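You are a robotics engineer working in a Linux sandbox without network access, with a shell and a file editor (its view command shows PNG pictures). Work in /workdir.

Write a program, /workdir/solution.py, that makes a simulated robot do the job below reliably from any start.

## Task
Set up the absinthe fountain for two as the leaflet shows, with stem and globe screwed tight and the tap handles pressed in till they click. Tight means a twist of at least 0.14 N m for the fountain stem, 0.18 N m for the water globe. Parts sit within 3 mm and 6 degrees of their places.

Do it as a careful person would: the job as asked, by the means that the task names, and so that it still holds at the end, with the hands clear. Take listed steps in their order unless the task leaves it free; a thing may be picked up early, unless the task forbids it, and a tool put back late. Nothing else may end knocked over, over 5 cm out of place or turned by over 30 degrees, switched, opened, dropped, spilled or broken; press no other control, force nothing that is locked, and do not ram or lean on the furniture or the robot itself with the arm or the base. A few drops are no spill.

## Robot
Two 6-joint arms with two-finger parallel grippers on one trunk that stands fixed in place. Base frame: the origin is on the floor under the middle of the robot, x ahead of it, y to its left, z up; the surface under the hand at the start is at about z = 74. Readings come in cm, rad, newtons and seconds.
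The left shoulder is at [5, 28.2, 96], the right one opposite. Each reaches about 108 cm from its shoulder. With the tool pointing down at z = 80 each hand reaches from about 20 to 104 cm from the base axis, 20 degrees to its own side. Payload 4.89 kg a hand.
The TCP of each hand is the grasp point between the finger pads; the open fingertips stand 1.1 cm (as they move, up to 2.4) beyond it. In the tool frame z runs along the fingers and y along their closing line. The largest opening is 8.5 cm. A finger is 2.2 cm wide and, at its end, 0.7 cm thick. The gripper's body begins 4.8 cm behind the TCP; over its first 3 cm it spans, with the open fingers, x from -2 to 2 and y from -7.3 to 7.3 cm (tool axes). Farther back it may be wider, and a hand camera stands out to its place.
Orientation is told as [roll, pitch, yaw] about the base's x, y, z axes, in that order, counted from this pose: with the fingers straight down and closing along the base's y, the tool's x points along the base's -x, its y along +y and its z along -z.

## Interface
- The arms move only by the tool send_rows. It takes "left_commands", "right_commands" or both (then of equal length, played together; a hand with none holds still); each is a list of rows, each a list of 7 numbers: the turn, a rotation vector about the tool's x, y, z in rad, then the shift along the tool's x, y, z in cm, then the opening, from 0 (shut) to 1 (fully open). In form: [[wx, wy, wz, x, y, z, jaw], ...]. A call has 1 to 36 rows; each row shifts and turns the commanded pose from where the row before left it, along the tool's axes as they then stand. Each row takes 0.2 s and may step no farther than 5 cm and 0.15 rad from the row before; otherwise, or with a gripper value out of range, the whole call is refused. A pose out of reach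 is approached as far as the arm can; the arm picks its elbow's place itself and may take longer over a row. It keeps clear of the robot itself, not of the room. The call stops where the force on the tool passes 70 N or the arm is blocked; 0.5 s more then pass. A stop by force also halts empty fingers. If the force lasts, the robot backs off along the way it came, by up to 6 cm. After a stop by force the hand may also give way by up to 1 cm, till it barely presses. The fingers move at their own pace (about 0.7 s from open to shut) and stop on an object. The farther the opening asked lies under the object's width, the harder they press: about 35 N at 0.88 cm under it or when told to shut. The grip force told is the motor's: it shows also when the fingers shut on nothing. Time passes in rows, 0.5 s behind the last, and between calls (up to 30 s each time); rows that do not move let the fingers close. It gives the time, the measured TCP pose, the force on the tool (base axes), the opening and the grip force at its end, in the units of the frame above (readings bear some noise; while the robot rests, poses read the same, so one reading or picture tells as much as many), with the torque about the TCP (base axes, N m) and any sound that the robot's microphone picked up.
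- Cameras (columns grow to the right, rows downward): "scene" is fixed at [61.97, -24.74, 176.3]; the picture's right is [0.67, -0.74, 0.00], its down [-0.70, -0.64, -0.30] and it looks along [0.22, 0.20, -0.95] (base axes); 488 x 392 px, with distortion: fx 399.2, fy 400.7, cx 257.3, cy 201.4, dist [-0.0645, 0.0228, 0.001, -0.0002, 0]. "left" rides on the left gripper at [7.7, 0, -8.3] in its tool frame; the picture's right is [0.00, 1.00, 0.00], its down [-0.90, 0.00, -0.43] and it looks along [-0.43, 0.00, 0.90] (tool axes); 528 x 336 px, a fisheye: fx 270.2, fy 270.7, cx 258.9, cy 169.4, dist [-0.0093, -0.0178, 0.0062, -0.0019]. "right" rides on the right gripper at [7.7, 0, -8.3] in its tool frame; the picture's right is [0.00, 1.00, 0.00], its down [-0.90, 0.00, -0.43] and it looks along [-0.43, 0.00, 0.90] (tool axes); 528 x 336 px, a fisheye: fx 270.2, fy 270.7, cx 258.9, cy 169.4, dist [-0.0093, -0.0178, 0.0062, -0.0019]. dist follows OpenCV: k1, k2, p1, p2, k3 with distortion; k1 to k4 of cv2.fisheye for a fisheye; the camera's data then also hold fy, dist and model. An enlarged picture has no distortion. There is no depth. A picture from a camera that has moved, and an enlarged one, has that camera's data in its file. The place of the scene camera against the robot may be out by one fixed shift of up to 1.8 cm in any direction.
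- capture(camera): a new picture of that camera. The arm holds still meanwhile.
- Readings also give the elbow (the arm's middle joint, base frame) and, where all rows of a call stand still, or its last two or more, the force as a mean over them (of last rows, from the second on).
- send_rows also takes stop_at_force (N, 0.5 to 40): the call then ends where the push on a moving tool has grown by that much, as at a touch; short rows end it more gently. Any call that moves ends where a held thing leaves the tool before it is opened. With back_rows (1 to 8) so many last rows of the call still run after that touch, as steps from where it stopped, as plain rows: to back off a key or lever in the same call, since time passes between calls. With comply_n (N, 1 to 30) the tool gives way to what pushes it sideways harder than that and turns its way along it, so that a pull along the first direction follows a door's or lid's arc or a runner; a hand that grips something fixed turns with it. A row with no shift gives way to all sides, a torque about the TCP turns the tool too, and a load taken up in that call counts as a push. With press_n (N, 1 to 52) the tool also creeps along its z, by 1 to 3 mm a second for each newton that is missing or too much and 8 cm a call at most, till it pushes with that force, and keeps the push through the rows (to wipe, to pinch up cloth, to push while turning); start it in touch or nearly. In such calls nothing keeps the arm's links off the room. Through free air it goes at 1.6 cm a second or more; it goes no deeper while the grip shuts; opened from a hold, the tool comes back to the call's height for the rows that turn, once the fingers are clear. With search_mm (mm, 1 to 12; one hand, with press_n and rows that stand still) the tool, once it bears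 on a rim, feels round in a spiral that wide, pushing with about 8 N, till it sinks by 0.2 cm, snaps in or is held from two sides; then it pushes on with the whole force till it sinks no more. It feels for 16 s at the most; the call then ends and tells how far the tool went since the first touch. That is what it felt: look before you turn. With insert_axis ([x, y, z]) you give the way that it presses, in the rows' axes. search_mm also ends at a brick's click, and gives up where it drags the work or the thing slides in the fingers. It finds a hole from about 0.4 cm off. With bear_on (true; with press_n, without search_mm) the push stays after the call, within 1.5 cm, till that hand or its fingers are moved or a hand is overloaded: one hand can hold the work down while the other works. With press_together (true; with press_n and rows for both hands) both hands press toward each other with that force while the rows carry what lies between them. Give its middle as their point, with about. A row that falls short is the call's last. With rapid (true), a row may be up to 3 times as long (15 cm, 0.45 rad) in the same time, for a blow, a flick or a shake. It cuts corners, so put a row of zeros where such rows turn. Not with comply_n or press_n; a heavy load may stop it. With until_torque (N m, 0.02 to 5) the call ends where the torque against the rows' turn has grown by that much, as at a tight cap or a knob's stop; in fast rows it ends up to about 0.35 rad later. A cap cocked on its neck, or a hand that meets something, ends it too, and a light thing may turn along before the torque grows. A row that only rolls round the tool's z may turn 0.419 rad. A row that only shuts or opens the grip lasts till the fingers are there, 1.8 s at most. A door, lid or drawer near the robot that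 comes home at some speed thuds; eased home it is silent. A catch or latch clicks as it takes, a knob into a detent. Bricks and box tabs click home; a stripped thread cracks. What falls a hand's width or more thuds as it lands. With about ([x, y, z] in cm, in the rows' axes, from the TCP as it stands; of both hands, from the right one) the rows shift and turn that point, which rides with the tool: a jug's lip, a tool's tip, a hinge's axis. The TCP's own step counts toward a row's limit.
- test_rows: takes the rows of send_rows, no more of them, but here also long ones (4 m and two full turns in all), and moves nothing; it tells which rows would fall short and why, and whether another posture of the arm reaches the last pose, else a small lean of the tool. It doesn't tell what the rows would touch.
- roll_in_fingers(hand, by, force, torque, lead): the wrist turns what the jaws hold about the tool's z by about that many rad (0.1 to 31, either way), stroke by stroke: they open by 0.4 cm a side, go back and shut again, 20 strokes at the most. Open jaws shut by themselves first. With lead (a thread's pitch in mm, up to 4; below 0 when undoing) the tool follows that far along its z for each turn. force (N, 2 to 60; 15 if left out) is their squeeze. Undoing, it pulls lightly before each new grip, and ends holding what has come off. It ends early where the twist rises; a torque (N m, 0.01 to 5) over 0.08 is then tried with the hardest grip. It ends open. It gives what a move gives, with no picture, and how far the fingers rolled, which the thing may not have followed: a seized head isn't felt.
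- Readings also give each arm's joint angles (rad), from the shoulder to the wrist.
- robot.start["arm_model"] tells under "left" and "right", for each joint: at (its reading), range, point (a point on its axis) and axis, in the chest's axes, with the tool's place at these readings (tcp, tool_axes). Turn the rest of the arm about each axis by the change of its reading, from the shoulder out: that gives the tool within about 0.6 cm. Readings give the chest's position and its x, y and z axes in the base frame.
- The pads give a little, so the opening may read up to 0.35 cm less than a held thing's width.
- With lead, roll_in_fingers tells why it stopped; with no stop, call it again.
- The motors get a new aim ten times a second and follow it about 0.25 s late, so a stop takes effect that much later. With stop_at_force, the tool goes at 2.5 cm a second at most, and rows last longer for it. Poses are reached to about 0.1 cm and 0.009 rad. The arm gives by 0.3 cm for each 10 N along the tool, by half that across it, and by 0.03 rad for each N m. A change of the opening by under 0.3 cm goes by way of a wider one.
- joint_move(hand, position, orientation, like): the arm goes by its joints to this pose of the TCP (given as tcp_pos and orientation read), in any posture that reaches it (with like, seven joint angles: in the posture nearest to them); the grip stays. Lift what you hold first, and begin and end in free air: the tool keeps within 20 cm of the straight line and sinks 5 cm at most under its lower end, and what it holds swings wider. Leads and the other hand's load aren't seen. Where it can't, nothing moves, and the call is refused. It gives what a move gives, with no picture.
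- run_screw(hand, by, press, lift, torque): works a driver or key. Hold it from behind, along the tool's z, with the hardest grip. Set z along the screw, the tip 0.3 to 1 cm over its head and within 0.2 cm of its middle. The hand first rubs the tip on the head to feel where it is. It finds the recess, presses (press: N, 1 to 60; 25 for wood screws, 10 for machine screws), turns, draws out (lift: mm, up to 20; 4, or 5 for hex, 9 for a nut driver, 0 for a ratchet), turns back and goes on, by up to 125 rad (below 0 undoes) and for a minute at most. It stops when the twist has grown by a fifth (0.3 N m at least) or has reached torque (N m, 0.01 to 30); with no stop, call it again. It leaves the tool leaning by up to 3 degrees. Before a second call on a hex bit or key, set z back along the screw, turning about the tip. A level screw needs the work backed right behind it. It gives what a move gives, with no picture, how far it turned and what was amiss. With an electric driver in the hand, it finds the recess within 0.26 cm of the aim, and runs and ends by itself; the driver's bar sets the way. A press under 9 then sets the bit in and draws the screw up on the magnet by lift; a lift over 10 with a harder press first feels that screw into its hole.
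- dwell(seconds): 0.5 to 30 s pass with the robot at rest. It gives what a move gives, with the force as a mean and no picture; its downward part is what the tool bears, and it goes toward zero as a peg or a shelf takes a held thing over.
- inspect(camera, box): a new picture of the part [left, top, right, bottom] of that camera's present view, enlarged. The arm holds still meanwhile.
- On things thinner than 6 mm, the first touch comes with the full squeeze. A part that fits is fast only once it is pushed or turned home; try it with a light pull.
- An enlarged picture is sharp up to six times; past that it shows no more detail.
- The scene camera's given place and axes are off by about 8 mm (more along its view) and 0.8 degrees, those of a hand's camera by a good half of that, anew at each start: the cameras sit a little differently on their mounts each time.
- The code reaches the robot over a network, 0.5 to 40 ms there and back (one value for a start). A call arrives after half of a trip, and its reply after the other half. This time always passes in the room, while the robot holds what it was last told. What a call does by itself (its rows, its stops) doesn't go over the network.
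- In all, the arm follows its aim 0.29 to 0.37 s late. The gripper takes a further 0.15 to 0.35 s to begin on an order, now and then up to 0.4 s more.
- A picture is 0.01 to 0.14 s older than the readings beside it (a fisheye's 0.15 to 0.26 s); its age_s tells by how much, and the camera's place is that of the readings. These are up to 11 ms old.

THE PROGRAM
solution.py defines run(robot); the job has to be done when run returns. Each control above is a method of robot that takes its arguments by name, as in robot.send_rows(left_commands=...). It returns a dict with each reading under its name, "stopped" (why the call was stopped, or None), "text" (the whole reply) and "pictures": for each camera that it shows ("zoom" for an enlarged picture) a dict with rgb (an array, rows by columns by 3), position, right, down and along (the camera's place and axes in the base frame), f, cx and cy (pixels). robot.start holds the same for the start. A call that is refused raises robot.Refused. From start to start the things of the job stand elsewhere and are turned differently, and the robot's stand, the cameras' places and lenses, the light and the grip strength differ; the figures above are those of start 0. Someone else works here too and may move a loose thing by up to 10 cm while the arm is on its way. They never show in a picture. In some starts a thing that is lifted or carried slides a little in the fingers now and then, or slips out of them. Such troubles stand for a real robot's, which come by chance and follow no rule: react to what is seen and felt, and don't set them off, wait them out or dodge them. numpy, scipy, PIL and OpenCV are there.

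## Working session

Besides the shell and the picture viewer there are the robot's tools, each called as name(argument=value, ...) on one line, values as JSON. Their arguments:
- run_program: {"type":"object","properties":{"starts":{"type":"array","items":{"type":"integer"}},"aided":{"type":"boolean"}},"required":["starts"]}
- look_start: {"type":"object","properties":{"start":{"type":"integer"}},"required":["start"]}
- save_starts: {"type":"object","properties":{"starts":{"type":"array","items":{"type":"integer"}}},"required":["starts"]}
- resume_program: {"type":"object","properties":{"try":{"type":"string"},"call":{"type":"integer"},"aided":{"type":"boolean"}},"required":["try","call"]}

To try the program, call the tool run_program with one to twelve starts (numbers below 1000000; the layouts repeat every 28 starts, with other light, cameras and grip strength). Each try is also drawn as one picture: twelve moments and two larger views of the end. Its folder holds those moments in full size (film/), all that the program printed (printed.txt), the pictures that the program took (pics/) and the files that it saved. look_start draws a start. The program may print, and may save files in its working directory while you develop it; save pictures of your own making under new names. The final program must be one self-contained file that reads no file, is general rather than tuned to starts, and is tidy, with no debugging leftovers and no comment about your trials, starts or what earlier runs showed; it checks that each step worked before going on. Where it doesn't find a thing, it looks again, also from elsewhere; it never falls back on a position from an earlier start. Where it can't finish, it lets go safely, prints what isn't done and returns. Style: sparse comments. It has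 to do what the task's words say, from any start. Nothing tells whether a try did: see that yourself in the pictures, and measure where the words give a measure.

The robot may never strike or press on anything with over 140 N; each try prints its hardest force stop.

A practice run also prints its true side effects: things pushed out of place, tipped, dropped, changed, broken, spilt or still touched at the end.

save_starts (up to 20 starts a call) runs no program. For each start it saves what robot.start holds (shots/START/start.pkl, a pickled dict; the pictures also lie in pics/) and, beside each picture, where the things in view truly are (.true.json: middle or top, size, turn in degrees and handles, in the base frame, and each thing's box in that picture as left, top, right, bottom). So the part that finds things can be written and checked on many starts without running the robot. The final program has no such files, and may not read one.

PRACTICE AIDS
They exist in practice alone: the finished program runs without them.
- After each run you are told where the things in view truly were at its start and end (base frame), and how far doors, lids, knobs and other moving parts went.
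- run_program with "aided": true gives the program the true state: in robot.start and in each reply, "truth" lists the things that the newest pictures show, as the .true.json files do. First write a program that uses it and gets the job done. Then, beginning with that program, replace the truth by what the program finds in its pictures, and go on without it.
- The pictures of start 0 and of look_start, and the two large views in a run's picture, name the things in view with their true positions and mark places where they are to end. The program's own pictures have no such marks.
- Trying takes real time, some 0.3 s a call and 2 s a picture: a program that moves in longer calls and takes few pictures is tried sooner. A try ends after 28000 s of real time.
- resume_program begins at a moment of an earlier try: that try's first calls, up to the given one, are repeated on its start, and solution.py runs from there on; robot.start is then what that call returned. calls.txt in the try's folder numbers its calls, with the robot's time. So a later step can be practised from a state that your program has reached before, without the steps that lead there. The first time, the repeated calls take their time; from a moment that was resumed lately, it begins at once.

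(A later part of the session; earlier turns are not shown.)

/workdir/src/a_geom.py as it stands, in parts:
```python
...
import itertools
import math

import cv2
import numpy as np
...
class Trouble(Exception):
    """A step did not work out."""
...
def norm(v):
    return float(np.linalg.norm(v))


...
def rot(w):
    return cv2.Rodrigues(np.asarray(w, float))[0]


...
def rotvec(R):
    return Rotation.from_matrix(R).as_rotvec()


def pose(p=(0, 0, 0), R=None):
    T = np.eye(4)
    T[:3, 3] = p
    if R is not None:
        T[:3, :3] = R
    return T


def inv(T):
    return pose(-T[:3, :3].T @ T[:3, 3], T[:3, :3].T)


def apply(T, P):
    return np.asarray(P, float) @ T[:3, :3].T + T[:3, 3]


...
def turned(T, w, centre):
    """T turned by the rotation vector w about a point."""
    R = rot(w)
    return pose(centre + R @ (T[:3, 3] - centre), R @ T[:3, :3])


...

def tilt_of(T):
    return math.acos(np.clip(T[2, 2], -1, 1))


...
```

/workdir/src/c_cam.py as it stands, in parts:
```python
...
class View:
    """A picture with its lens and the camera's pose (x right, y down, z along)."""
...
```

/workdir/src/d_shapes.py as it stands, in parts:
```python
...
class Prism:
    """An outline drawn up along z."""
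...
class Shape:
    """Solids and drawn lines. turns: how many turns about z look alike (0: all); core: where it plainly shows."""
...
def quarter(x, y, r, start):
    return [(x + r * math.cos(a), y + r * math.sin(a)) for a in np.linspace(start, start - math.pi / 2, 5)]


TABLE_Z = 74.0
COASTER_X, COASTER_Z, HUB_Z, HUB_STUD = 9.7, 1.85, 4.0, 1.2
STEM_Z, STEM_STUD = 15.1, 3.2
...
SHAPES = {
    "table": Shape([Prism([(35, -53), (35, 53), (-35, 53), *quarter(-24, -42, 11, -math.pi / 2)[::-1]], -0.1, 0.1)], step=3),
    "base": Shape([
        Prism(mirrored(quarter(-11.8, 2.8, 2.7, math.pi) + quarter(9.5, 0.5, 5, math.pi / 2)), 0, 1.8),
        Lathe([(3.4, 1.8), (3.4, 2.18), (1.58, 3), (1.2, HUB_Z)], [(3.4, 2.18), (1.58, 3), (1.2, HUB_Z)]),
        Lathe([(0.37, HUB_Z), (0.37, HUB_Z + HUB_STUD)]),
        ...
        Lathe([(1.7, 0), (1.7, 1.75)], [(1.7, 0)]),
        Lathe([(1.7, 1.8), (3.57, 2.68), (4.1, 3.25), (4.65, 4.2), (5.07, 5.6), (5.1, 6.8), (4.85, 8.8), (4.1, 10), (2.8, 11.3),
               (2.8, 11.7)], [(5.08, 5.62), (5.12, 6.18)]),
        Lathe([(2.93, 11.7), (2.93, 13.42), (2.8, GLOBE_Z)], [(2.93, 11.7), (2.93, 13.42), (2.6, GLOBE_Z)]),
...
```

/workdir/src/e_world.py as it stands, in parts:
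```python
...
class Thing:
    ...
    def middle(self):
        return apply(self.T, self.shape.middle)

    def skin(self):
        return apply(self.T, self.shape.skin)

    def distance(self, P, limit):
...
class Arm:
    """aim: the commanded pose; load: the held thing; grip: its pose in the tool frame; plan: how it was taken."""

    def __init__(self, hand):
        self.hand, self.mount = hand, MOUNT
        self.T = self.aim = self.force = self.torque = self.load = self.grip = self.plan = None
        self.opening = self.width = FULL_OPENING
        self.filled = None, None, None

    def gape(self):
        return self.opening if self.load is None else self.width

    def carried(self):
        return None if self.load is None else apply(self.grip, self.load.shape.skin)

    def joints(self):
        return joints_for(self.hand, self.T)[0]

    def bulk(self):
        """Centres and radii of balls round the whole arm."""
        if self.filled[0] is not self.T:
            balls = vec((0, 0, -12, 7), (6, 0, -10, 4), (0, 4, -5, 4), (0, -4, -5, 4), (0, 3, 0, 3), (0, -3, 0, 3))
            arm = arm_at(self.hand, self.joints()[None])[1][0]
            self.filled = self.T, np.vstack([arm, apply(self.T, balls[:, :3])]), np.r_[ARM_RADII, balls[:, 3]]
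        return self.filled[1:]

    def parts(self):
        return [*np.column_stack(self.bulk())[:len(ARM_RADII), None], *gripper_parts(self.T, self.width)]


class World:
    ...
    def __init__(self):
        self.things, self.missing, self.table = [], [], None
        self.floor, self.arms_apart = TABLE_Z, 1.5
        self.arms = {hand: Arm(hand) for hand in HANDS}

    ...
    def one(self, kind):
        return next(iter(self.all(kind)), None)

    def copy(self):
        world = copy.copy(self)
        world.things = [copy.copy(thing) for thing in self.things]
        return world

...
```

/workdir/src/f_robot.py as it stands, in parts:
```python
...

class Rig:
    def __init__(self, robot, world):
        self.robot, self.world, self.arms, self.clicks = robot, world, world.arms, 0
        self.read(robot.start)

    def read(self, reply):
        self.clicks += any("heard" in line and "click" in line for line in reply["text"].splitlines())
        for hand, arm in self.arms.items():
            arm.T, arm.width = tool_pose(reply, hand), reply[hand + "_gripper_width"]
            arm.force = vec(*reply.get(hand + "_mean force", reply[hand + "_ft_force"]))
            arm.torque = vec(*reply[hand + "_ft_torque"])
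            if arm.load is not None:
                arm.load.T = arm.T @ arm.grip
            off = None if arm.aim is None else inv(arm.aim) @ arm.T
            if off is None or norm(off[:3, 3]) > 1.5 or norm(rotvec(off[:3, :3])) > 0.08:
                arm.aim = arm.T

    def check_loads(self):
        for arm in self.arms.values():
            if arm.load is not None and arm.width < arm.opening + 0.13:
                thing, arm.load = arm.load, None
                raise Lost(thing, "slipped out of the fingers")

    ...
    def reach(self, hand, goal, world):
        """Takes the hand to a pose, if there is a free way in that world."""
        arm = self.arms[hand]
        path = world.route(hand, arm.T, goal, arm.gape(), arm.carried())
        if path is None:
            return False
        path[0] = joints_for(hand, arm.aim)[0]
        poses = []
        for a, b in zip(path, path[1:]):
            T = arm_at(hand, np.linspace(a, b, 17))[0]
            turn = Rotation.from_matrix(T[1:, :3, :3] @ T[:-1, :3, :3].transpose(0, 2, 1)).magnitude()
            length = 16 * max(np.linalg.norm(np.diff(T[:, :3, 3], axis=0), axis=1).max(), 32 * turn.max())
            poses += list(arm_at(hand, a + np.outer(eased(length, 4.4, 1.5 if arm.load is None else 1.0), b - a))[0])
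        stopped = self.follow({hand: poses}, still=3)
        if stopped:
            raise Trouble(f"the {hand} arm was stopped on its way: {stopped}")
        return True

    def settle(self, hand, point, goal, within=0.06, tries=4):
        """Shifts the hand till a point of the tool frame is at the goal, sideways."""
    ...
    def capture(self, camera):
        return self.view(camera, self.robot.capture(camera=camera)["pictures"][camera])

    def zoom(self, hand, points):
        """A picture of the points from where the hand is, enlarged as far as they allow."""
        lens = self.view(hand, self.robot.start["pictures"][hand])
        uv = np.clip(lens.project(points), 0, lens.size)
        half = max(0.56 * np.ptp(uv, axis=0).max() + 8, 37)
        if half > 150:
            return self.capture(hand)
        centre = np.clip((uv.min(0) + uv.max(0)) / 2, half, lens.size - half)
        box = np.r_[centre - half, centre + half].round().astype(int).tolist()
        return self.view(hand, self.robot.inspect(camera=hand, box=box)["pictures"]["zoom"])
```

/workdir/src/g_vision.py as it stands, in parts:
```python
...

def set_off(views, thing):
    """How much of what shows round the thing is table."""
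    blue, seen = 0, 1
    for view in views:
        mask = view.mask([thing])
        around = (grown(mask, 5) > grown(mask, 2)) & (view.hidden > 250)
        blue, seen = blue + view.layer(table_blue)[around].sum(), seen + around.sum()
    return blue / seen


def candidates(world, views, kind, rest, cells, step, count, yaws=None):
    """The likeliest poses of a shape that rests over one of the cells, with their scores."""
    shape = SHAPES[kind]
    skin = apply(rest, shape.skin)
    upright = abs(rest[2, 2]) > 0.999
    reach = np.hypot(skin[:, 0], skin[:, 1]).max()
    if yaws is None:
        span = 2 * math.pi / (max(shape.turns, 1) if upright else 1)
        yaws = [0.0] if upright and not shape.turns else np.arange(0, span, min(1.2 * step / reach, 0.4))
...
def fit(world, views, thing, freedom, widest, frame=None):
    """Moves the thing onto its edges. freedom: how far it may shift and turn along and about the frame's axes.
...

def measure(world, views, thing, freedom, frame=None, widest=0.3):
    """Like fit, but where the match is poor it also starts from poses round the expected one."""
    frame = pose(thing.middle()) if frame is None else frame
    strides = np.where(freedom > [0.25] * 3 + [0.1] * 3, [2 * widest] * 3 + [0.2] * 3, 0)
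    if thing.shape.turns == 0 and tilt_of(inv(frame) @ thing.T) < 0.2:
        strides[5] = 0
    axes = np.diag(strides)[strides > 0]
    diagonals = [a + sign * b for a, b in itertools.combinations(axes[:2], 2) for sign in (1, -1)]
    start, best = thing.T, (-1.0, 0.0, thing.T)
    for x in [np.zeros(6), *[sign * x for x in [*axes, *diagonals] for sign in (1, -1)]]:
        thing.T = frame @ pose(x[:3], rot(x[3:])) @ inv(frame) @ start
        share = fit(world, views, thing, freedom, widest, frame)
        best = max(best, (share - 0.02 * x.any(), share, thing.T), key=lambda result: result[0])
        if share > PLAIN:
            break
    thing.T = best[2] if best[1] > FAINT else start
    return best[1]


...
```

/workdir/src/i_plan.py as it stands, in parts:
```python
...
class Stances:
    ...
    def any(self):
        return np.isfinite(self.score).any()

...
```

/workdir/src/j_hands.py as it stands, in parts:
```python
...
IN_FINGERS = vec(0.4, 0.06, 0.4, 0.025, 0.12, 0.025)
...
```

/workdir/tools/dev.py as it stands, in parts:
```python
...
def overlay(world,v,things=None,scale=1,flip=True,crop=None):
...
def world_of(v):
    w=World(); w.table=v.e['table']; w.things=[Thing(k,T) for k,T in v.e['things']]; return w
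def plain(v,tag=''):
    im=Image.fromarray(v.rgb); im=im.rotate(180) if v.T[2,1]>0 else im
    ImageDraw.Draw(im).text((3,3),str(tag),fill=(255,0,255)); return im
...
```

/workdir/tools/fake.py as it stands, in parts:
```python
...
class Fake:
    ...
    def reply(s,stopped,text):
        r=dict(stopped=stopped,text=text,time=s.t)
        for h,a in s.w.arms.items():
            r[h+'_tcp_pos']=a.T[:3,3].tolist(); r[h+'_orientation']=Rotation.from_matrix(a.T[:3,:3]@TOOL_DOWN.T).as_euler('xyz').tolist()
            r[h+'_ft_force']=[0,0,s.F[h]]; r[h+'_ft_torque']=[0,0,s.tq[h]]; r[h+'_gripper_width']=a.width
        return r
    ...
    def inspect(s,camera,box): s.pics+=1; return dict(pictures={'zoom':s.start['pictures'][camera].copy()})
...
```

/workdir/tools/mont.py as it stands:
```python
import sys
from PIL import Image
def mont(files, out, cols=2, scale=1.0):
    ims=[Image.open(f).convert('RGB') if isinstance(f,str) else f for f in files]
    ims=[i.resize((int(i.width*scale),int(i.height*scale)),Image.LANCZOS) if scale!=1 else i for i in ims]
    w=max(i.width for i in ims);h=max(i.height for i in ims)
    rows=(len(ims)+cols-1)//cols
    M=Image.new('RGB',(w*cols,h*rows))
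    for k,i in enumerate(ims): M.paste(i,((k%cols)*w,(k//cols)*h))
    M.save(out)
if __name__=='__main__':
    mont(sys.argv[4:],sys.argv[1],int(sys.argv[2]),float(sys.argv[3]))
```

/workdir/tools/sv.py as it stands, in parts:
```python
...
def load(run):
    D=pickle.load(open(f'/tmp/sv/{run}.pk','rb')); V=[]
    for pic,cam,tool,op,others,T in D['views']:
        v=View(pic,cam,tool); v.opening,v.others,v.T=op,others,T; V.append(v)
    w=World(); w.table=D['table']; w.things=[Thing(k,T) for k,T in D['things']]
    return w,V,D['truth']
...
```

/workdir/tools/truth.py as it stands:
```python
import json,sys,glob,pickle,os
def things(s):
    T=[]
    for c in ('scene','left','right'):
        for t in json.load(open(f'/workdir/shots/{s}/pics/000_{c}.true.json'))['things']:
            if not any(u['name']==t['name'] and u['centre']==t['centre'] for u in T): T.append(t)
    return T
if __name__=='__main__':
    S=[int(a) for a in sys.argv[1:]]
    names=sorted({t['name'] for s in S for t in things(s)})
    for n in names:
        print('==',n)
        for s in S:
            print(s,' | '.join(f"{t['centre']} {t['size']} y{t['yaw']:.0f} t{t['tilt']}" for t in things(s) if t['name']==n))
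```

```bash
cd /workdir; cp -r src /tmp/src_bak_0000; python - <<'E'
import re
def sub(f,a,b,n=1):
    s=open(f).read(); assert s.count(a)>=1,(f,a); assert n==0 or s.count(a)==n,(f,a,s.count(a)); open(f,'w').write(s.replace(a,b))
sub('src/a_geom.py','import math\n','import math\nimport re\n')
sub('src/a_geom.py','''def tilt_of(T):''','''def angle_between(A, B):
    return norm(rotvec(A[:3, :3].T @ B[:3, :3]))


def tilt_of(T):''')
# world
f='src/e_world.py'
sub(f,'''    def skin(self):
        return apply(self.T, self.shape.skin)
''','''    def lies(self):
        return tilt_of(self.T) > 0.3

    def skin(self):
        return apply(self.T, self.shape.skin)
''')
sub(f,'''    """aim: the commanded pose; load: the held thing; grip: its pose in the tool frame; plan: how it was taken."""''',
'''    """aim: the commanded pose; load: the held thing; grip: its pose in the tool frame; plan: how it was taken;
    swing: how far it may have pivoted between the pads."""''')
sub(f,'''        self.filled = None, None, None
''','''        self.swing, self.filled = 0.0, (None, None, None)
''')
sub(f,'''        return None if self.load is None else apply(self.grip, self.load.shape.skin)
''','''        """Points on the load, in the tool frame."""
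        if self.load is None:
            return None
        grips = [turned(self.grip, (0, a, 0), self.pinch()) for a in {-self.swing, 0, self.swing}]
        return np.vstack([apply(grip, self.load.shape.skin) for grip in grips])

    def pinch(self):
        return apply(self.grip, self.plan.hold.point)
''')
sub(f,"self.floor, self.arms_apart = TABLE_Z, 1.5","self.floor, self.arms_apart, self.margin = TABLE_Z, 1.5, 0.4")
# rig
f='src/f_robot.py'
sub(f,'''class Rig:
    def __init__(self, robot, world):
        self.robot, self.world, self.arms, self.clicks = robot, world, world.arms, 0
        self.read(robot.start)

    def read(self, reply):
        self.clicks += any("heard" in line and "click" in line for line in reply["text"].splitlines())
''','''class Rig:
    """latched: whether the last sound of a catch was that of taking, not of coming loose."""

    def __init__(self, robot, world):
        self.robot, self.world, self.arms, self.latched = robot, world, world.arms, False
        self.read(robot.start)

    def listen(self, reply):
        for sound in re.findall(r"\\b(snap|click|pop)", " ".join(re.findall("heard.*", reply.get("text") or ""))):
            self.latched = sound != "pop"
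        return reply

    def read(self, reply):
        self.listen(reply)
''')
sub(f,'''            off = None if arm.aim is None else inv(arm.aim) @ arm.T
            if off is None or norm(off[:3, 3]) > 1.5 or norm(rotvec(off[:3, :3])) > 0.08:
                arm.aim = arm.T
''','''            if arm.aim is None or norm((arm.aim - arm.T)[:3, 3]) > 1.5 or angle_between(arm.aim, arm.T) > 0.08:
                arm.aim = arm.T
''')
sub(f,'''            raise Trouble(f"the {hand} arm was stopped on its way: {stopped}")
        return True
''','''            raise Trouble(f"the {hand} arm was stopped on its way: {stopped}")
        arm.aim = pose(arm.T[:3, 3], arm.aim[:3, :3])
        return True
''')
sub(f,'self.robot.capture(camera=camera)["pictures"]','self.listen(self.robot.capture(camera=camera))["pictures"]')
sub(f,'self.robot.inspect(camera=hand, box=box)["pictures"]','self.listen(self.robot.inspect(camera=hand, box=box))["pictures"]')
# shapes
f='src/d_shapes.py'
sub(f,"COASTER_X, COASTER_Z, HUB_Z, HUB_STUD = 9.7, 1.85, 4.0, 1.2","COASTER_X, COASTER_Z, HUB_Z, HUB_STUD = 9.7, 1.82, 4.0, 1.2")
sub(f,'''    "table": Shape([Prism([(35, -53), (35, 53), (-35, 53), *quarter(-24, -42, 11, -math.pi / 2)[::-1]], -0.1, 0.1)], step=3),
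''','''    "table": Shape([
        Prism([(35, -53), (35, 53), (-35, 53), *quarter(-24, -42, 11, -math.pi / 2)[::-1]], -0.1, 0.1),
    ], step=3),
''')
sub(f,'''(5.1, 6.8), (4.85, 8.8), (4.1, 10), (2.8, 11.3),
               (2.8, 11.7)],''','''(5.1, 6.8), (4.85, 8.8), (4.1, 10),
               (2.8, 11.3), (2.8, 11.7)],''')
# vision
f='src/g_vision.py'
s=open(f).read(); a=s.index('def set_off'); b=s.index('def candidates'); open(f,'w').write(s[:a]+s[b:])
sub(f,'''def measure(world, views, thing, freedom, frame=None, widest=0.3):
    """Like fit, but where the match is poor it also starts from poses round the expected one."""''',
'''def measure(world, views, thing, freedom, frame=None, widest=0.3, swings=()):
    """Like fit, but where the match is poor it also starts from poses round the expected one.
    swings: turns about the frame's y to start from as well."""''')
sub(f,'''    start, best = thing.T, (-1.0, 0.0, thing.T)
    for x in [np.zeros(6), *[sign * x for x in [*axes, *diagonals] for sign in (1, -1)]]:
''','''    swings = np.outer(swings, np.eye(6)[4])
    start, best = thing.T, (-1.0, 0.0, thing.T)
    for x in [np.zeros(6), *[sign * x for x in [*axes, *diagonals, *swings] for sign in (1, -1)]]:
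''')
E
grep -n "def fit" -A 22 src/g_vision.py | head -30; grep -n "measure_load\|fit globe" runs/012_start0/dbg.txt | awk -F'[][ ]' '{n=$2+0; print}' | sed -n 1,200p | grep -A40 "\[4[6-9][0-9]\|\[5[0-3][0-9]" | cut -d: -f2- | cut -c1-150 | head -70
```

```text
211:def fit(world, views, thing, freedom, widest, frame=None):
212-    """Moves the thing onto its edges. freedom: how far it may shift and turn along and about the frame's axes.
213-    Returns the share of its edges that the pictures bear out."""
214-    frame = pose(thing.middle()) if frame is None else frame
215-    start, x, share = thing.T, np.zeros(6), 0.0
216-    for k, width in enumerate(narrowing(widest)):
217-        if k in (0, 3):
218-            seen = [(view, edges) for view in views for edges in [outline(world, view, thing)] if len(edges[0]) > 5]
219-        A = np.diag(1 / np.square(freedom))
220-        b, support, count = -A @ x, 0.0, 10
221-        for view, edges in seen:
222-            miss, _, g, P, borne = edge_terms(view, thing, edges, width)
223-            J = np.c_[g @ frame[:3, :3], np.cross(P - frame[:3, 3], g) @ frame[:3, :3]]
224-            A, b, support, count = A + J.T @ J, b + J.T @ miss, support + borne, count + len(P)
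225-        x, share = x + np.linalg.solve(A, b), support / count
226-        thing.T = frame @ pose(x[:3], rot(x[3:])) @ inv(frame) @ start
227-    return share
228-
229-
230-def measure(world, views, thing, freedom, frame=None, widest=0.3, swings=()):
231-    """Like fit, but where the match is poor it also starts from poses round the expected one.
232-    swings: turns about the frame's y to start from as well."""
233-    frame = pose(thing.middle()) if frame is None else frame
[460 985s] fit globe [77] share 0.38 moved [-0.06, -0.13, 0.14] 4.6deg err [0.08, 0.13, 0.26] yaw 0 tilt 57.5/54
[460 985s] fit globe [77] share 0.31 moved [-0.26, -0.25, -0.06] 3.6deg err [0.48, 0.0, 0.06] yaw 0 tilt 56.0/54
[460 985s] fit globe [77] share 0.32 moved [0.3, -0.14, -0.07] 3.8deg err [-0.15, 0.11, 0.06] yaw 0 tilt 54.9/54
[460 985s] fit globe [77] share 0.31 moved [-0.05, -0.62, 0.08] 4.0deg err [0.09, 0.23, 0.2] yaw 0 tilt 58.1/54
[460 985s] fit globe [77] share 0.33 moved [0.01, 0.26, 0.1] 4.1deg err [0.15, -0.09, 0.22] yaw 0 tilt 57.1/54
[460 985s] fit globe [77] share 0.21 moved [-0.04, -0.19, 0.13] 6.5deg err [0.1, 0.06, 0.25] yaw 0 tilt 57.4/54
[460 985s] fit globe [77] share 0.37 moved [0.07, -0.12, 0.04] 5.8deg err [0.21, 0.13, 0.17] yaw 0 tilt 56.6/54
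[460 985s] fit globe [77] share 0.19 moved [-0.19, -0.71, -0.14] 3.0deg err [0.55, 0.14, -0.01] yaw 0 tilt 59.3/54
[460 985s] fit globe [77] share 0.34 moved [0.36, 0.38, -0.06] 4.0deg err [-0.1, 0.03, 0.06] yaw 0 tilt 54.4/54
[460 985s] fit globe [77] share 0.33 moved [-0.22, 0.18, -0.04] 3.1deg err [0.52, -0.17, 0.08] yaw 0 tilt 55.6/54
[460 985s] fit globe [77] share 0.25 moved [0.23, -0.62, -0.08] 3.9deg err [-0.22, 0.23, 0.04] yaw 0 tilt 55.7/54
[467 1006s] > measure_load
[469 1006s] fit globe [78, 79] share 0.34 moved [0.04, 0.01, 0.1] 1.0deg err [-0.13, -0.07, 0.27] yaw 0 tilt 1.4/4
[469 1006s] fit globe [78, 79] share 0.33 moved [0.21, 0.0, 0.33] 3.1deg err [-0.01, -0.07, -0.09] yaw 0 tilt 3.8/4
[469 1006s] fit globe [78, 79] share 0.25 moved [0.32, 0.07, -0.02] 0.1deg err [0.18, 0.0, 0.75] yaw 0 tilt 0.8/4
[469 1006s] fit globe [78, 79] share 0.30 moved [-0.26, -0.29, 0.11] 1.9deg err [0.14, -0.21, 0.25] yaw 0 tilt 1.9/4
[469 1006s] fit globe [78, 79] share 0.32 moved [0.6, 0.14, 0.05] 1.0deg err [-0.15, -0.08, 0.27] yaw 0 tilt 1.5/4
[469 1006s] fit globe [78, 79] share 0.16 moved [0.07, -0.01, 0.06] 1.4deg err [-1.27, -0.39, 0.33] yaw 0 tilt 12.2/4
[469 1006s] fit globe [78, 79] share 0.24 moved [-0.37, -0.21, -0.04] 3.1deg err [0.61, 0.02, 0.28] yaw 0 tilt 9.2/4
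[469 1006s] fit globe [78, 79] share 0.29 moved [-0.29, -0.14, 0.33] 2.6deg err [0.08, -0.06, -0.13] yaw 0 tilt 3.3/4
[469 1006s] fit globe [78, 79] share 0.18 moved [0.07, -0.03, -0.05] 1.1deg err [-0.64, -0.25, 0.76] yaw 0 tilt 1.8/4
[469 1006s] fit globe [78, 79] share 0.28 moved [0.57, 0.17, 0.25] 2.5deg err [-0.23, -0.06, -0.13] yaw 0 tilt 3.2/4
[469 1006s] fit globe [78, 79] share 0.28 moved [-0.2, -0.1, 0.03] 0.3deg err [0.25, -0.01, 0.76] yaw 0 tilt 0.8/4
[473 1013s] > measure_load
[475 1013s] fit globe [80, 81] share 0.31 moved [-0.0, 0.01, 0.01] 0.3deg err [-0.13, -0.06, 0.29] yaw 0 tilt 0.6/3
[475 1013s] fit globe [80, 81] share 0.33 moved [0.17, 0.04, 0.23] 2.4deg err [-0.02, -0.03, -0.09] yaw 0 tilt 2.7/3
[475 1013s] fit globe [80, 81] share 0.28 moved [0.33, 0.06, -0.12] 0.7deg err [0.27, -0.01, 0.75] yaw 0 tilt 1.2/3
[475 1013s] fit globe [80, 81] share 0.31 moved [-0.35, -0.24, 0.06] 1.1deg err [0.1, -0.15, 0.27] yaw 0 tilt 0.5/3
[475 1013s] fit globe [80, 81] share 0.31 moved [0.57, 0.16, -0.03] 0.4deg err [-0.13, -0.06, 0.3] yaw 0 tilt 0.7/3
[475 1013s] fit globe [80, 81] share 0.15 moved [0.04, 0.01, -0.02] 1.9deg err [-1.23, -0.36, 0.37] yaw 0 tilt 13.5/3
[475 1013s] fit globe [80, 81] share 0.23 moved [-0.27, -0.27, -0.02] 2.9deg err [0.75, -0.04, 0.38] yaw 0 tilt 9.1/3
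[475 1013s] fit globe [80, 81] share 0.31 moved [-0.36, -0.14, 0.26] 2.0deg err [0.04, -0.05, -0.12] yaw 0 tilt 2.2/3
[475 1013s] fit globe [80, 81] share 0.18 moved [-0.07, -0.04, -0.06] 1.5deg err [-0.71, -0.26, 0.87] yaw 0 tilt 1.8/3
[475 1013s] fit globe [80, 81] share 0.29 moved [0.54, 0.19, 0.15] 1.9deg err [-0.22, -0.03, -0.11] yaw 0 tilt 2.2/3
[475 1013s] fit globe [80, 81] share 0.29 moved [-0.22, -0.1, -0.07] 0.9deg err [0.29, -0.02, 0.74] yaw 0 tilt 1.4/3
[482 1023s] > measure_load
[484 1023s] fit globe [82, 83] share 0.32 moved [-0.0, 0.0, -0.02] 0.2deg err [-0.21, -0.01, 0.25] yaw 0 tilt 0.6/3
[484 1023s] fit globe [82, 83] share 0.31 moved [0.15, 0.06, 0.23] 2.4deg err [-0.11, 0.06, -0.1] yaw 0 tilt 2.7/3
[484 1023s] fit globe [82, 83] share 0.28 moved [0.33, 0.06, -0.14] 0.9deg err [0.19, 0.04, 0.73] yaw 0 tilt 1.1/3
[484 1023s] fit globe [82, 83] share 0.31 moved [-0.35, -0.24, 0.04] 0.8deg err [0.03, -0.1, 0.25] yaw 0 tilt 0.5/3
[484 1023s] fit globe [82, 83] share 0.31 moved [0.56, 0.14, -0.08] 0.2deg err [-0.22, -0.02, 0.25] yaw 0 tilt 0.4/3
[484 1023s] fit globe [82, 83] share 0.16 moved [0.05, 0.01, -0.06] 2.1deg err [-1.29, -0.3, 0.32] yaw 0 tilt 13.5/3
[484 1023s] fit globe [82, 83] share 0.24 moved [-0.29, -0.28, -0.05] 3.4deg err [0.65, 0.01, 0.33] yaw 0 tilt 8.7/3
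[484 1023s] fit globe [82, 83] share 0.29 moved [-0.32, -0.13, 0.21] 1.5deg err [-0.01, 0.01, -0.17] yaw 0 tilt 1.8/3
[484 1023s] fit globe [82, 83] share 0.18 moved [-0.04, -0.0, -0.05] 1.5deg err [-0.76, -0.17, 0.87] yaw 0 tilt 1.9/3
[484 1023s] fit globe [82, 83] share 0.29 moved [0.53, 0.19, 0.13] 1.7deg err [-0.3, 0.03, -0.14] yaw 0 tilt 2.1/3
[484 1023s] fit globe [82, 83] share 0.27 moved [-0.23, -0.1, -0.08] 1.0deg err [0.21, 0.04, 0.72] yaw 0 tilt 1.1/3
[511 1059s] > measure_load
[513 1059s] fit globe [84, 85] share 0.33 moved [0.0, 0.0, -0.01] 0.2deg err [-0.16, -0.09, 0.31] yaw 0 tilt 0.1/3
[513 1059s] fit globe [84, 85] share 0.31 moved [0.18, 0.04, 0.22] 2.3deg err [-0.04, -0.06, -0.05] yaw 0 tilt 2.4/3
[513 1059s] fit globe [84, 85] share 0.28 moved [0.32, 0.06, -0.12] 0.7deg err [0.21, -0.04, 0.8] yaw 0 tilt 0.6/3
[513 1059s] fit globe [84, 85] share 0.29 moved [-0.3, -0.18, 0.03] 0.6deg err [0.11, -0.13, 0.29] yaw 0 tilt 0.7/3
[513 1059s] fit globe [84, 85] share 0.33 moved [0.57, 0.14, -0.07] 0.1deg err [-0.18, -0.1, 0.31] yaw 0 tilt 0.0/3
[513 1059s] fit globe [84, 85] share 0.14 moved [0.1, 0.05, 0.04] 1.7deg err [-1.22, -0.33, 0.47] yaw 0 tilt 13.0/3
[513 1059s] fit globe [84, 85] share 0.23 moved [-0.32, -0.25, -0.06] 3.2deg err [0.66, -0.06, 0.38] yaw 0 tilt 8.6/3
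[513 1059s] fit globe [84, 85] share 0.29 moved [-0.32, -0.13, 0.22] 1.6deg err [0.04, -0.08, -0.11] yaw 0 tilt 1.7/3
[513 1059s] fit globe [84, 85] share 0.17 moved [0.06, -0.01, -0.18] 0.5deg err [-0.63, -0.25, 0.79] yaw 0 tilt 0.3/3
[513 1059s] fit globe [84, 85] share 0.29 moved [0.55, 0.19, 0.15] 1.9deg err [-0.25, -0.05, -0.07] yaw 0 tilt 2.0/3
[513 1059s] fit globe [84, 85] share 0.29 moved [-0.24, -0.09, -0.07] 0.7deg err [0.23, -0.04, 0.79] yaw 0 tilt 0.6/3
[545 1110s] fit globe [86, 87] share 0.31 moved [0.07, -0.04, -0.04] 0.4deg err [0.17, 0.06, 0.26] yaw 0 tilt 56.4/54
[545 1110s] fit globe [86, 87] share 0.34 moved [0.37, -0.11, -0.07] 2.8deg err [-0.05, 0.01, -0.06] yaw 0 tilt 54.1/54
[545 1110s] fit globe [86, 87] share 0.23 moved [-0.02, -0.17, -0.21] 1.1deg err [0.61, -0.07, 0.37] yaw 0 tilt 57.8/54
[545 1110s] fit globe [86, 87] share 0.25 moved [-0.05, 0.1, 0.22] 0.5deg err [0.31, -0.05, 0.04] yaw 0 tilt 56.5/54
[545 1110s] fit globe [86, 87] share 0.27 moved [0.15, -0.22, -0.42] 0.8deg err [-0.0, 0.13, 0.36] yaw 0 tilt 57.3/54
[545 1110s] fit globe [86, 87] share 0.10 moved [0.24, -0.18, -0.21] 1.4deg err [-0.16, 0.43, 1.04] yaw 0 tilt 68.6/54
[545 1110s] fit globe [86, 87] share 0.20 moved [-0.38, 0.18, 0.26] 4.7deg err [0.43, -0.21, -0.26] yaw 0 tilt 50.8/54
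[545 1110s] fit globe [86, 87] share 0.31 moved [0.14, 0.13, 0.34] 2.7deg err [-0.02, -0.01, -0.13] yaw 0 tilt 54.2/54
[545 1110s] fit globe [86, 87] share 0.17 moved [0.25, -0.1, -0.17] 3.0deg err [0.61, 0.25, 0.9] yaw 0 tilt 53.9/54
[545 1110s] fit globe [86, 87] share 0.20 moved [0.38, -0.26, -0.27] 1.7deg err [-0.31, 0.11, 0.22] yaw 0 tilt 55.2/54
[545 1110s] fit globe [86, 87] share 0.23 moved [-0.02, 0.07, 0.05] 0.6deg err [0.86, -0.09, 0.15] yaw 0 tilt 56.8/54
```

```bash
cd /workdir; sed -n 1,30p tools/dev.py; cat tools/track.py; cat tools/refine.py | head -50; python tools/truth.py 0 4 6 10 11 17 | grep -i globe
```

```text
import pickle,sys,glob,json
from PIL import Image,ImageDraw
sys.path.insert(0,'/workdir/tools')
from mont import mont
for _f in sorted(glob.glob('/workdir/src/*.py')): exec(compile(open(_f).read(),_f,'exec'))
np.set_printoptions(precision=3,suppress=True,linewidth=160)
def loadlog(run):
    L=pickle.load(open(f'/workdir/runs/{run}/log.pkl','rb'))
    return [View(e['pic'],e['cam'],e['tool']) for e in L]
def rectify(v,origin,ex,ey,xr,yr,res,grid=1.0):
    xs=np.arange(xr[0],xr[1],res); ys=np.arange(yr[1],yr[0],-res)
    P=np.array(origin)+xs[None,:,None]*np.array(ex)+ys[:,None,None]*np.array(ey)
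    uv=v.project(P).astype(np.float32)
    im=Image.fromarray(cv2.remap(v.rgb,uv[...,0],uv[...,1],cv2.INTER_CUBIC))
    d=ImageDraw.Draw(im,'RGBA')
    if grid:
        for x in np.arange(math.ceil(xr[0]/grid)*grid,xr[1],grid):
            px=(x-xr[0])/res; d.line([px,0,px,im.height],fill=(255,0,255,70)); d.text((px+2,2),f'{x:g}',fill=(255,0,0))
        for y in np.arange(math.ceil(yr[0]/grid)*grid,yr[1],grid):
            py=(yr[1]-y)/res; d.line([0,py,im.width,py],fill=(255,0,255,70)); d.text((2,py-10),f'{y:g}',fill=(255,0,0))
    return im
def side(v,foot,xr,yr,res,grid=0.5):
    d=np.array(foot)-v.T[:3,3]; d[2]=0; d=unit(d)
    return rectify(v,foot,np.cross(d,UP),UP,xr,yr,res,grid)
import time
KIND={'fountain base':'base','fountain stem':'stem','tap crossbar':'bar','tap handle':'handle','water globe':'globe','ice basket':'basket','fountain lid':'lid','absinthe glass':'glass','slotted spoon':'spoon','sugar cube':'sugar','peg board':'board','drying block':'drying block','spoon rest':'spoon rest','leaflet':'leaflet'}
def overlay(world,v,things=None,scale=1,flip=True,crop=None):
    im=Image.fromarray(v.rgb).resize((int(v.size[0]*scale),int(v.size[1]*scale)),Image.BICUBIC); d=ImageDraw.Draw(im)
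    for t in (world.things if things is None else things):
        P,_=outline(world,v,t)
"""track.py RUN KIND from to: truth against my estimate, picture by picture"""
exec(open('/workdir/tools/dev.py').read())
run,kind,a,b=sys.argv[1],sys.argv[2],int(sys.argv[3]),int(sys.argv[4])
with open(f'/workdir/runs/{run}/log.pk','rb') as f:
    for i in range(b+1):
        try: e=pickle.load(f)
        except EOFError: break
        for u in e['truth']:
            if i>=a and KIND.get(u['name'])==kind:
                Ts=[T for k,T in e['things'] if k==kind]; T=min(Ts,key=lambda T:norm(apply(T,SHAPES[kind].middle)-u['centre'])) if Ts else np.eye(4)
                print(i,e['call'],e['tag'],e['cam'],u['centre'],'tilt',u['tilt'],'yaw',u['yaw'],'| mine',apply(T,SHAPES[kind].middle).round(1),f'{math.degrees(tilt_of(T)):.0f}')
"""refine.py KIND runs..: residuals of each model edge over close-ups of level things at their true places"""
exec(open('/workdir/tools/dev.py').read())
import os
def cached(run):
    f=f'/tmp/cache_{run}.pk'
    V=[v for v in loadpk(run) if v.e['tag'] in('take','check','measure_load')]
    return V
kinds=sys.argv[1].split(','); rows=collections.defaultdict(list); shares=collections.defaultdict(list)
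for run in sys.argv[2:]:
    for v in cached(run):
      for kind in kinds:
        NAME={v_:k for k,v_ in KIND.items()}[kind]; sh=SHAPES[kind]
        for u in v.e['truth']:
            if u['name']!=NAME or u['tilt']: continue
            c=vec(*u['centre'])
            if not v.inside(v.project(c),100) or v.scale(c)<18 or (c-v.T[:3,3])@v.T[:3,2]<5: continue
            w=world_of(v); t=min(w.all(kind),key=lambda t:norm(t.middle()-c))
            R=rot_z(rad(u['yaw'])); t.T=pose(c-R@sh.middle,R)
            s=fit(w,[v],t,vec(.05,.05,.04,.004,.004,.01),0.1); shares[kind].append(s)
            P,D=outline(w,v,t)
            if len(P)<10: continue
            miss,sure,g,Q,_=match_edges(v,apply(t.T,P),D@R.T,0.07); g=g@v.T[:3,:3].T@t.T[:3,:3]
            for p,d,m,s_,g_ in zip(P,D,miss,sure,g):
                k,so=min(enumerate(sh.solids),key=lambda e:abs(e[1].distance(apply(inv(e[1].at),p)[None])[0]))
                p_,d_,g2=apply(inv(so.at),p),d@so.at[:3,:3],g_@so.at[:3,:3]
                if not isinstance(so,Lathe): continue
                e=unit(p_*[1,1,0]); r=math.hypot(*p_[:2])
                ring_=abs(d_[2])<1e-6 and abs(d_@e)<1e-3
                key=(kind,k,'ring',round(r,2),round(p_[2],2)) if ring_ else (kind,k,'side',*map(float,so.profile[np.searchsorted(so.profile[:,1],p_[2])-1]))
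                n=vec(d_[2],-(d_@e))
                rows[key].append((m,s_,g2@e,g2[2],n@(g2@e,g2[2])))
        v.layers.clear()
for kind in kinds: print(kind,len(shares[kind]),'views, share',np.round(np.percentile(shares[kind],[10,50,90]),2) if shares[kind] else '')
for key in sorted(rows):
    a=np.array(rows[key]); J=a[:,2:4] if key[2]=='ring' else a[:,4:5]; x=np.zeros(J.shape[1])
    for _ in range(20):
        res=a[:,0]-J@x; wt=a[:,1]*np.exp(-0.5*(res/0.05)**2); x=np.linalg.solve((J.T*wt)@J+0.3*np.eye(len(x)),(J.T*wt)@a[:,0])
    print(' '.join(map(str,key)),'n',len(a),f'support {wt.mean():.2f} shift',x.round(2))
== water globe
```

```bash
cd /workdir; export OMP_NUM_THREADS=1; cat > /tmp/g1.py <<'E'
exec(open('/workdir/tools/dev.py').read())
def pics(run,idx):
    out={}
    with open(f'/workdir/runs/{run}/log.pk','rb') as f:
        for i in range(max(idx)+1):
            e=pickle.load(f)
            if i in idx:
                v=View(e['pic'],e['cam'],e['tool']); v.opening,v.others,v.T,v.e=e['opening'],e['others'],e['T'],e; out[i]=v
    return [out[i] for i in idx]
V=pics('012_start0',[82,83]); w=world_of(V[0]); t=w.one('globe')
print([u for u in V[0].e['truth'] if u['name']=='water globe'], t.middle(), V[0].size)
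ims=[]
for v in V: ims+= [plain(v),overlay(w,v,[t])]
W=sum(i.width for i in ims[:2]); im=Image.new('RGB',(W,2*ims[0].height))
for k,i in enumerate(ims): im.paste(i,((k%2)*ims[0].width,(k//2)*ims[0].height))
im.save('/workdir/view/g1.png'); print(im.size)
E
timeout 100 python /tmp/g1.py
```

```text
[{'name': 'water globe', 'centre': [84.3, -1.9, 103.4], 'size': [10.2, 10.0, 13.5], 'yaw': 131.0, 'tilt': 3, 'foot_top_z': [96.3, 110.4]}] [ 84.099  -1.909 103.666] [528. 336.]
(1056, 672)
```

View /workdir/view/g1.png

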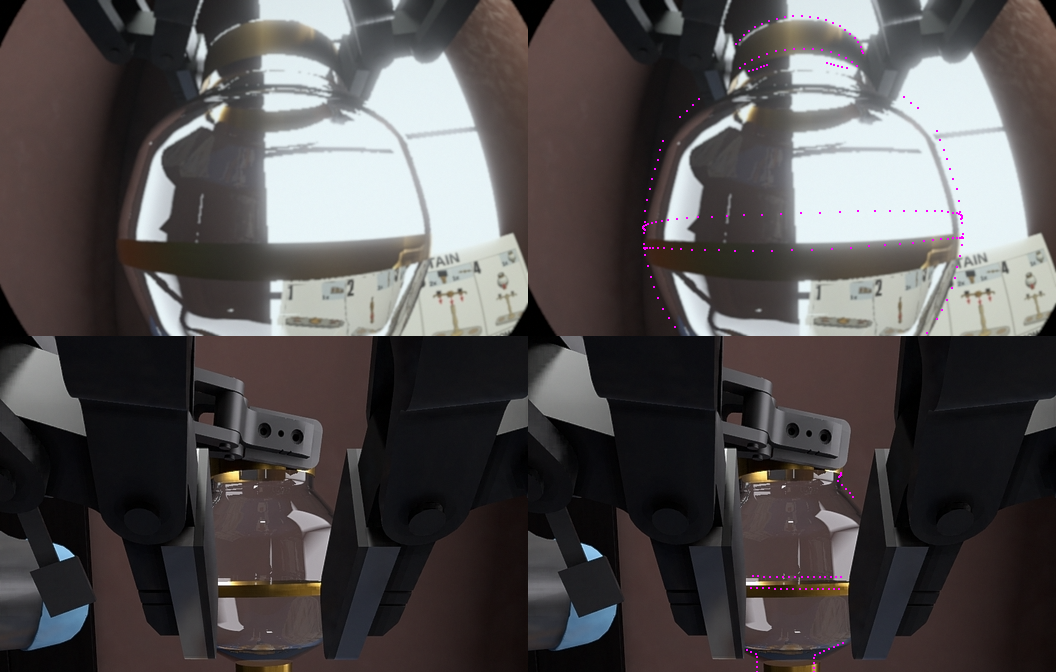

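```bash
cd /workdir; export OMP_NUM_THREADS=1; cat >> tools/dev.py <<'E'
def pics(run,idx):
    out={}
    with open(f'/workdir/runs/{run}/log.pk','rb') as f:
        for i in range(max(idx)+1):
            e=pickle.load(f)
            if i in idx:
                v=View(e['pic'],e['cam'],e['tool']); v.opening,v.others,v.T,v.e=e['opening'],e['others'],e['T'],e; out[i]=v
    return [out[i] for i in idx]
def sheet(ims,cols,out):
    w,h=max(i.width for i in ims),max(i.height for i in ims); im=Image.new('RGB',(w*cols,h*math.ceil(len(ims)/cols)))
    for k,i in enumerate(ims): im.paste(i,((k%cols)*w,(k//cols)*h))
    im.save(f'/workdir/view/{out}.png')
E
cat > /tmp/g2.py <<'E'
exec(open('/workdir/tools/dev.py').read())
V=pics('012_start0',[78,79]); w=world_of(V[0]); t=w.one('globe'); tool=V[0].tool
c=[u for u in V[0].e['truth'] if u['name']=='water globe'][0]['centre']
start=t.T; frame=pose(apply(t.T,(0,0,12.6)),tool[:3,:3]); R=[]
for a in np.arange(-0.3,0.31,0.05):
    t.T=frame@pose(R=rot((0,a,0)))@inv(frame)@start
    s=fit(w,V,t,IN_FINGERS,0.3,frame); print(f'{a:.2f} {s:.2f}',t.middle()-c,f'{math.degrees(tilt_of(t.T)):.1f}',[round(fit(w,[v],copy.copy(t),np.full(6,1e-4),0.04),2) for v in V]); R.append((s,t.T))
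t.T=max(R,key=lambda r:r[0])[1]
sheet([overlay(w,v,[t]) for v in V],2,'g1')
E
timeout 100 python /tmp/g2.py
```

```text
-0.30 0.20 [1.096 0.193 0.399] 16.9 [np.float64(0.22), np.float64(0.14)]
-0.25 0.24 [0.869 0.022 0.219] 14.0 [np.float64(0.28), np.float64(0.14)]
-0.20 0.22 [ 0.84  -0.006  0.307] 11.5 [np.float64(0.23), np.float64(0.19)]
-0.15 0.34 [0.285 0.149 0.222] 6.8 [np.float64(0.39), np.float64(0.29)]
-0.10 0.47 [ 0.056 -0.01   0.039] 4.1 [np.float64(0.43), np.float64(0.52)]
-0.05 0.47 [ 0.056 -0.012  0.04 ] 4.1 [np.float64(0.43), np.float64(0.52)]
-0.00 0.32 [0.028 0.002 0.069] 3.5 [np.float64(0.26), np.float64(0.48)]
0.05 0.22 [-0.209  0.034  0.176] 1.5 [np.float64(0.22), np.float64(0.22)]
0.10 0.17 [-0.432  0.165  0.247] 4.0 [np.float64(0.17), np.float64(0.2)]
0.15 0.16 [-0.815  0.147  0.447] 7.9 [np.float64(0.13), np.float64(0.21)]
0.20 0.16 [-1.247 -0.357  0.352] 11.8 [np.float64(0.14), np.float64(0.19)]
0.25 0.17 [-1.734 -0.882  0.225] 12.5 [np.float64(0.19), np.float64(0.15)]
0.30 0.15 [-1.817 -0.825  0.269] 14.3 [np.float64(0.2), np.float64(0.1)]
```

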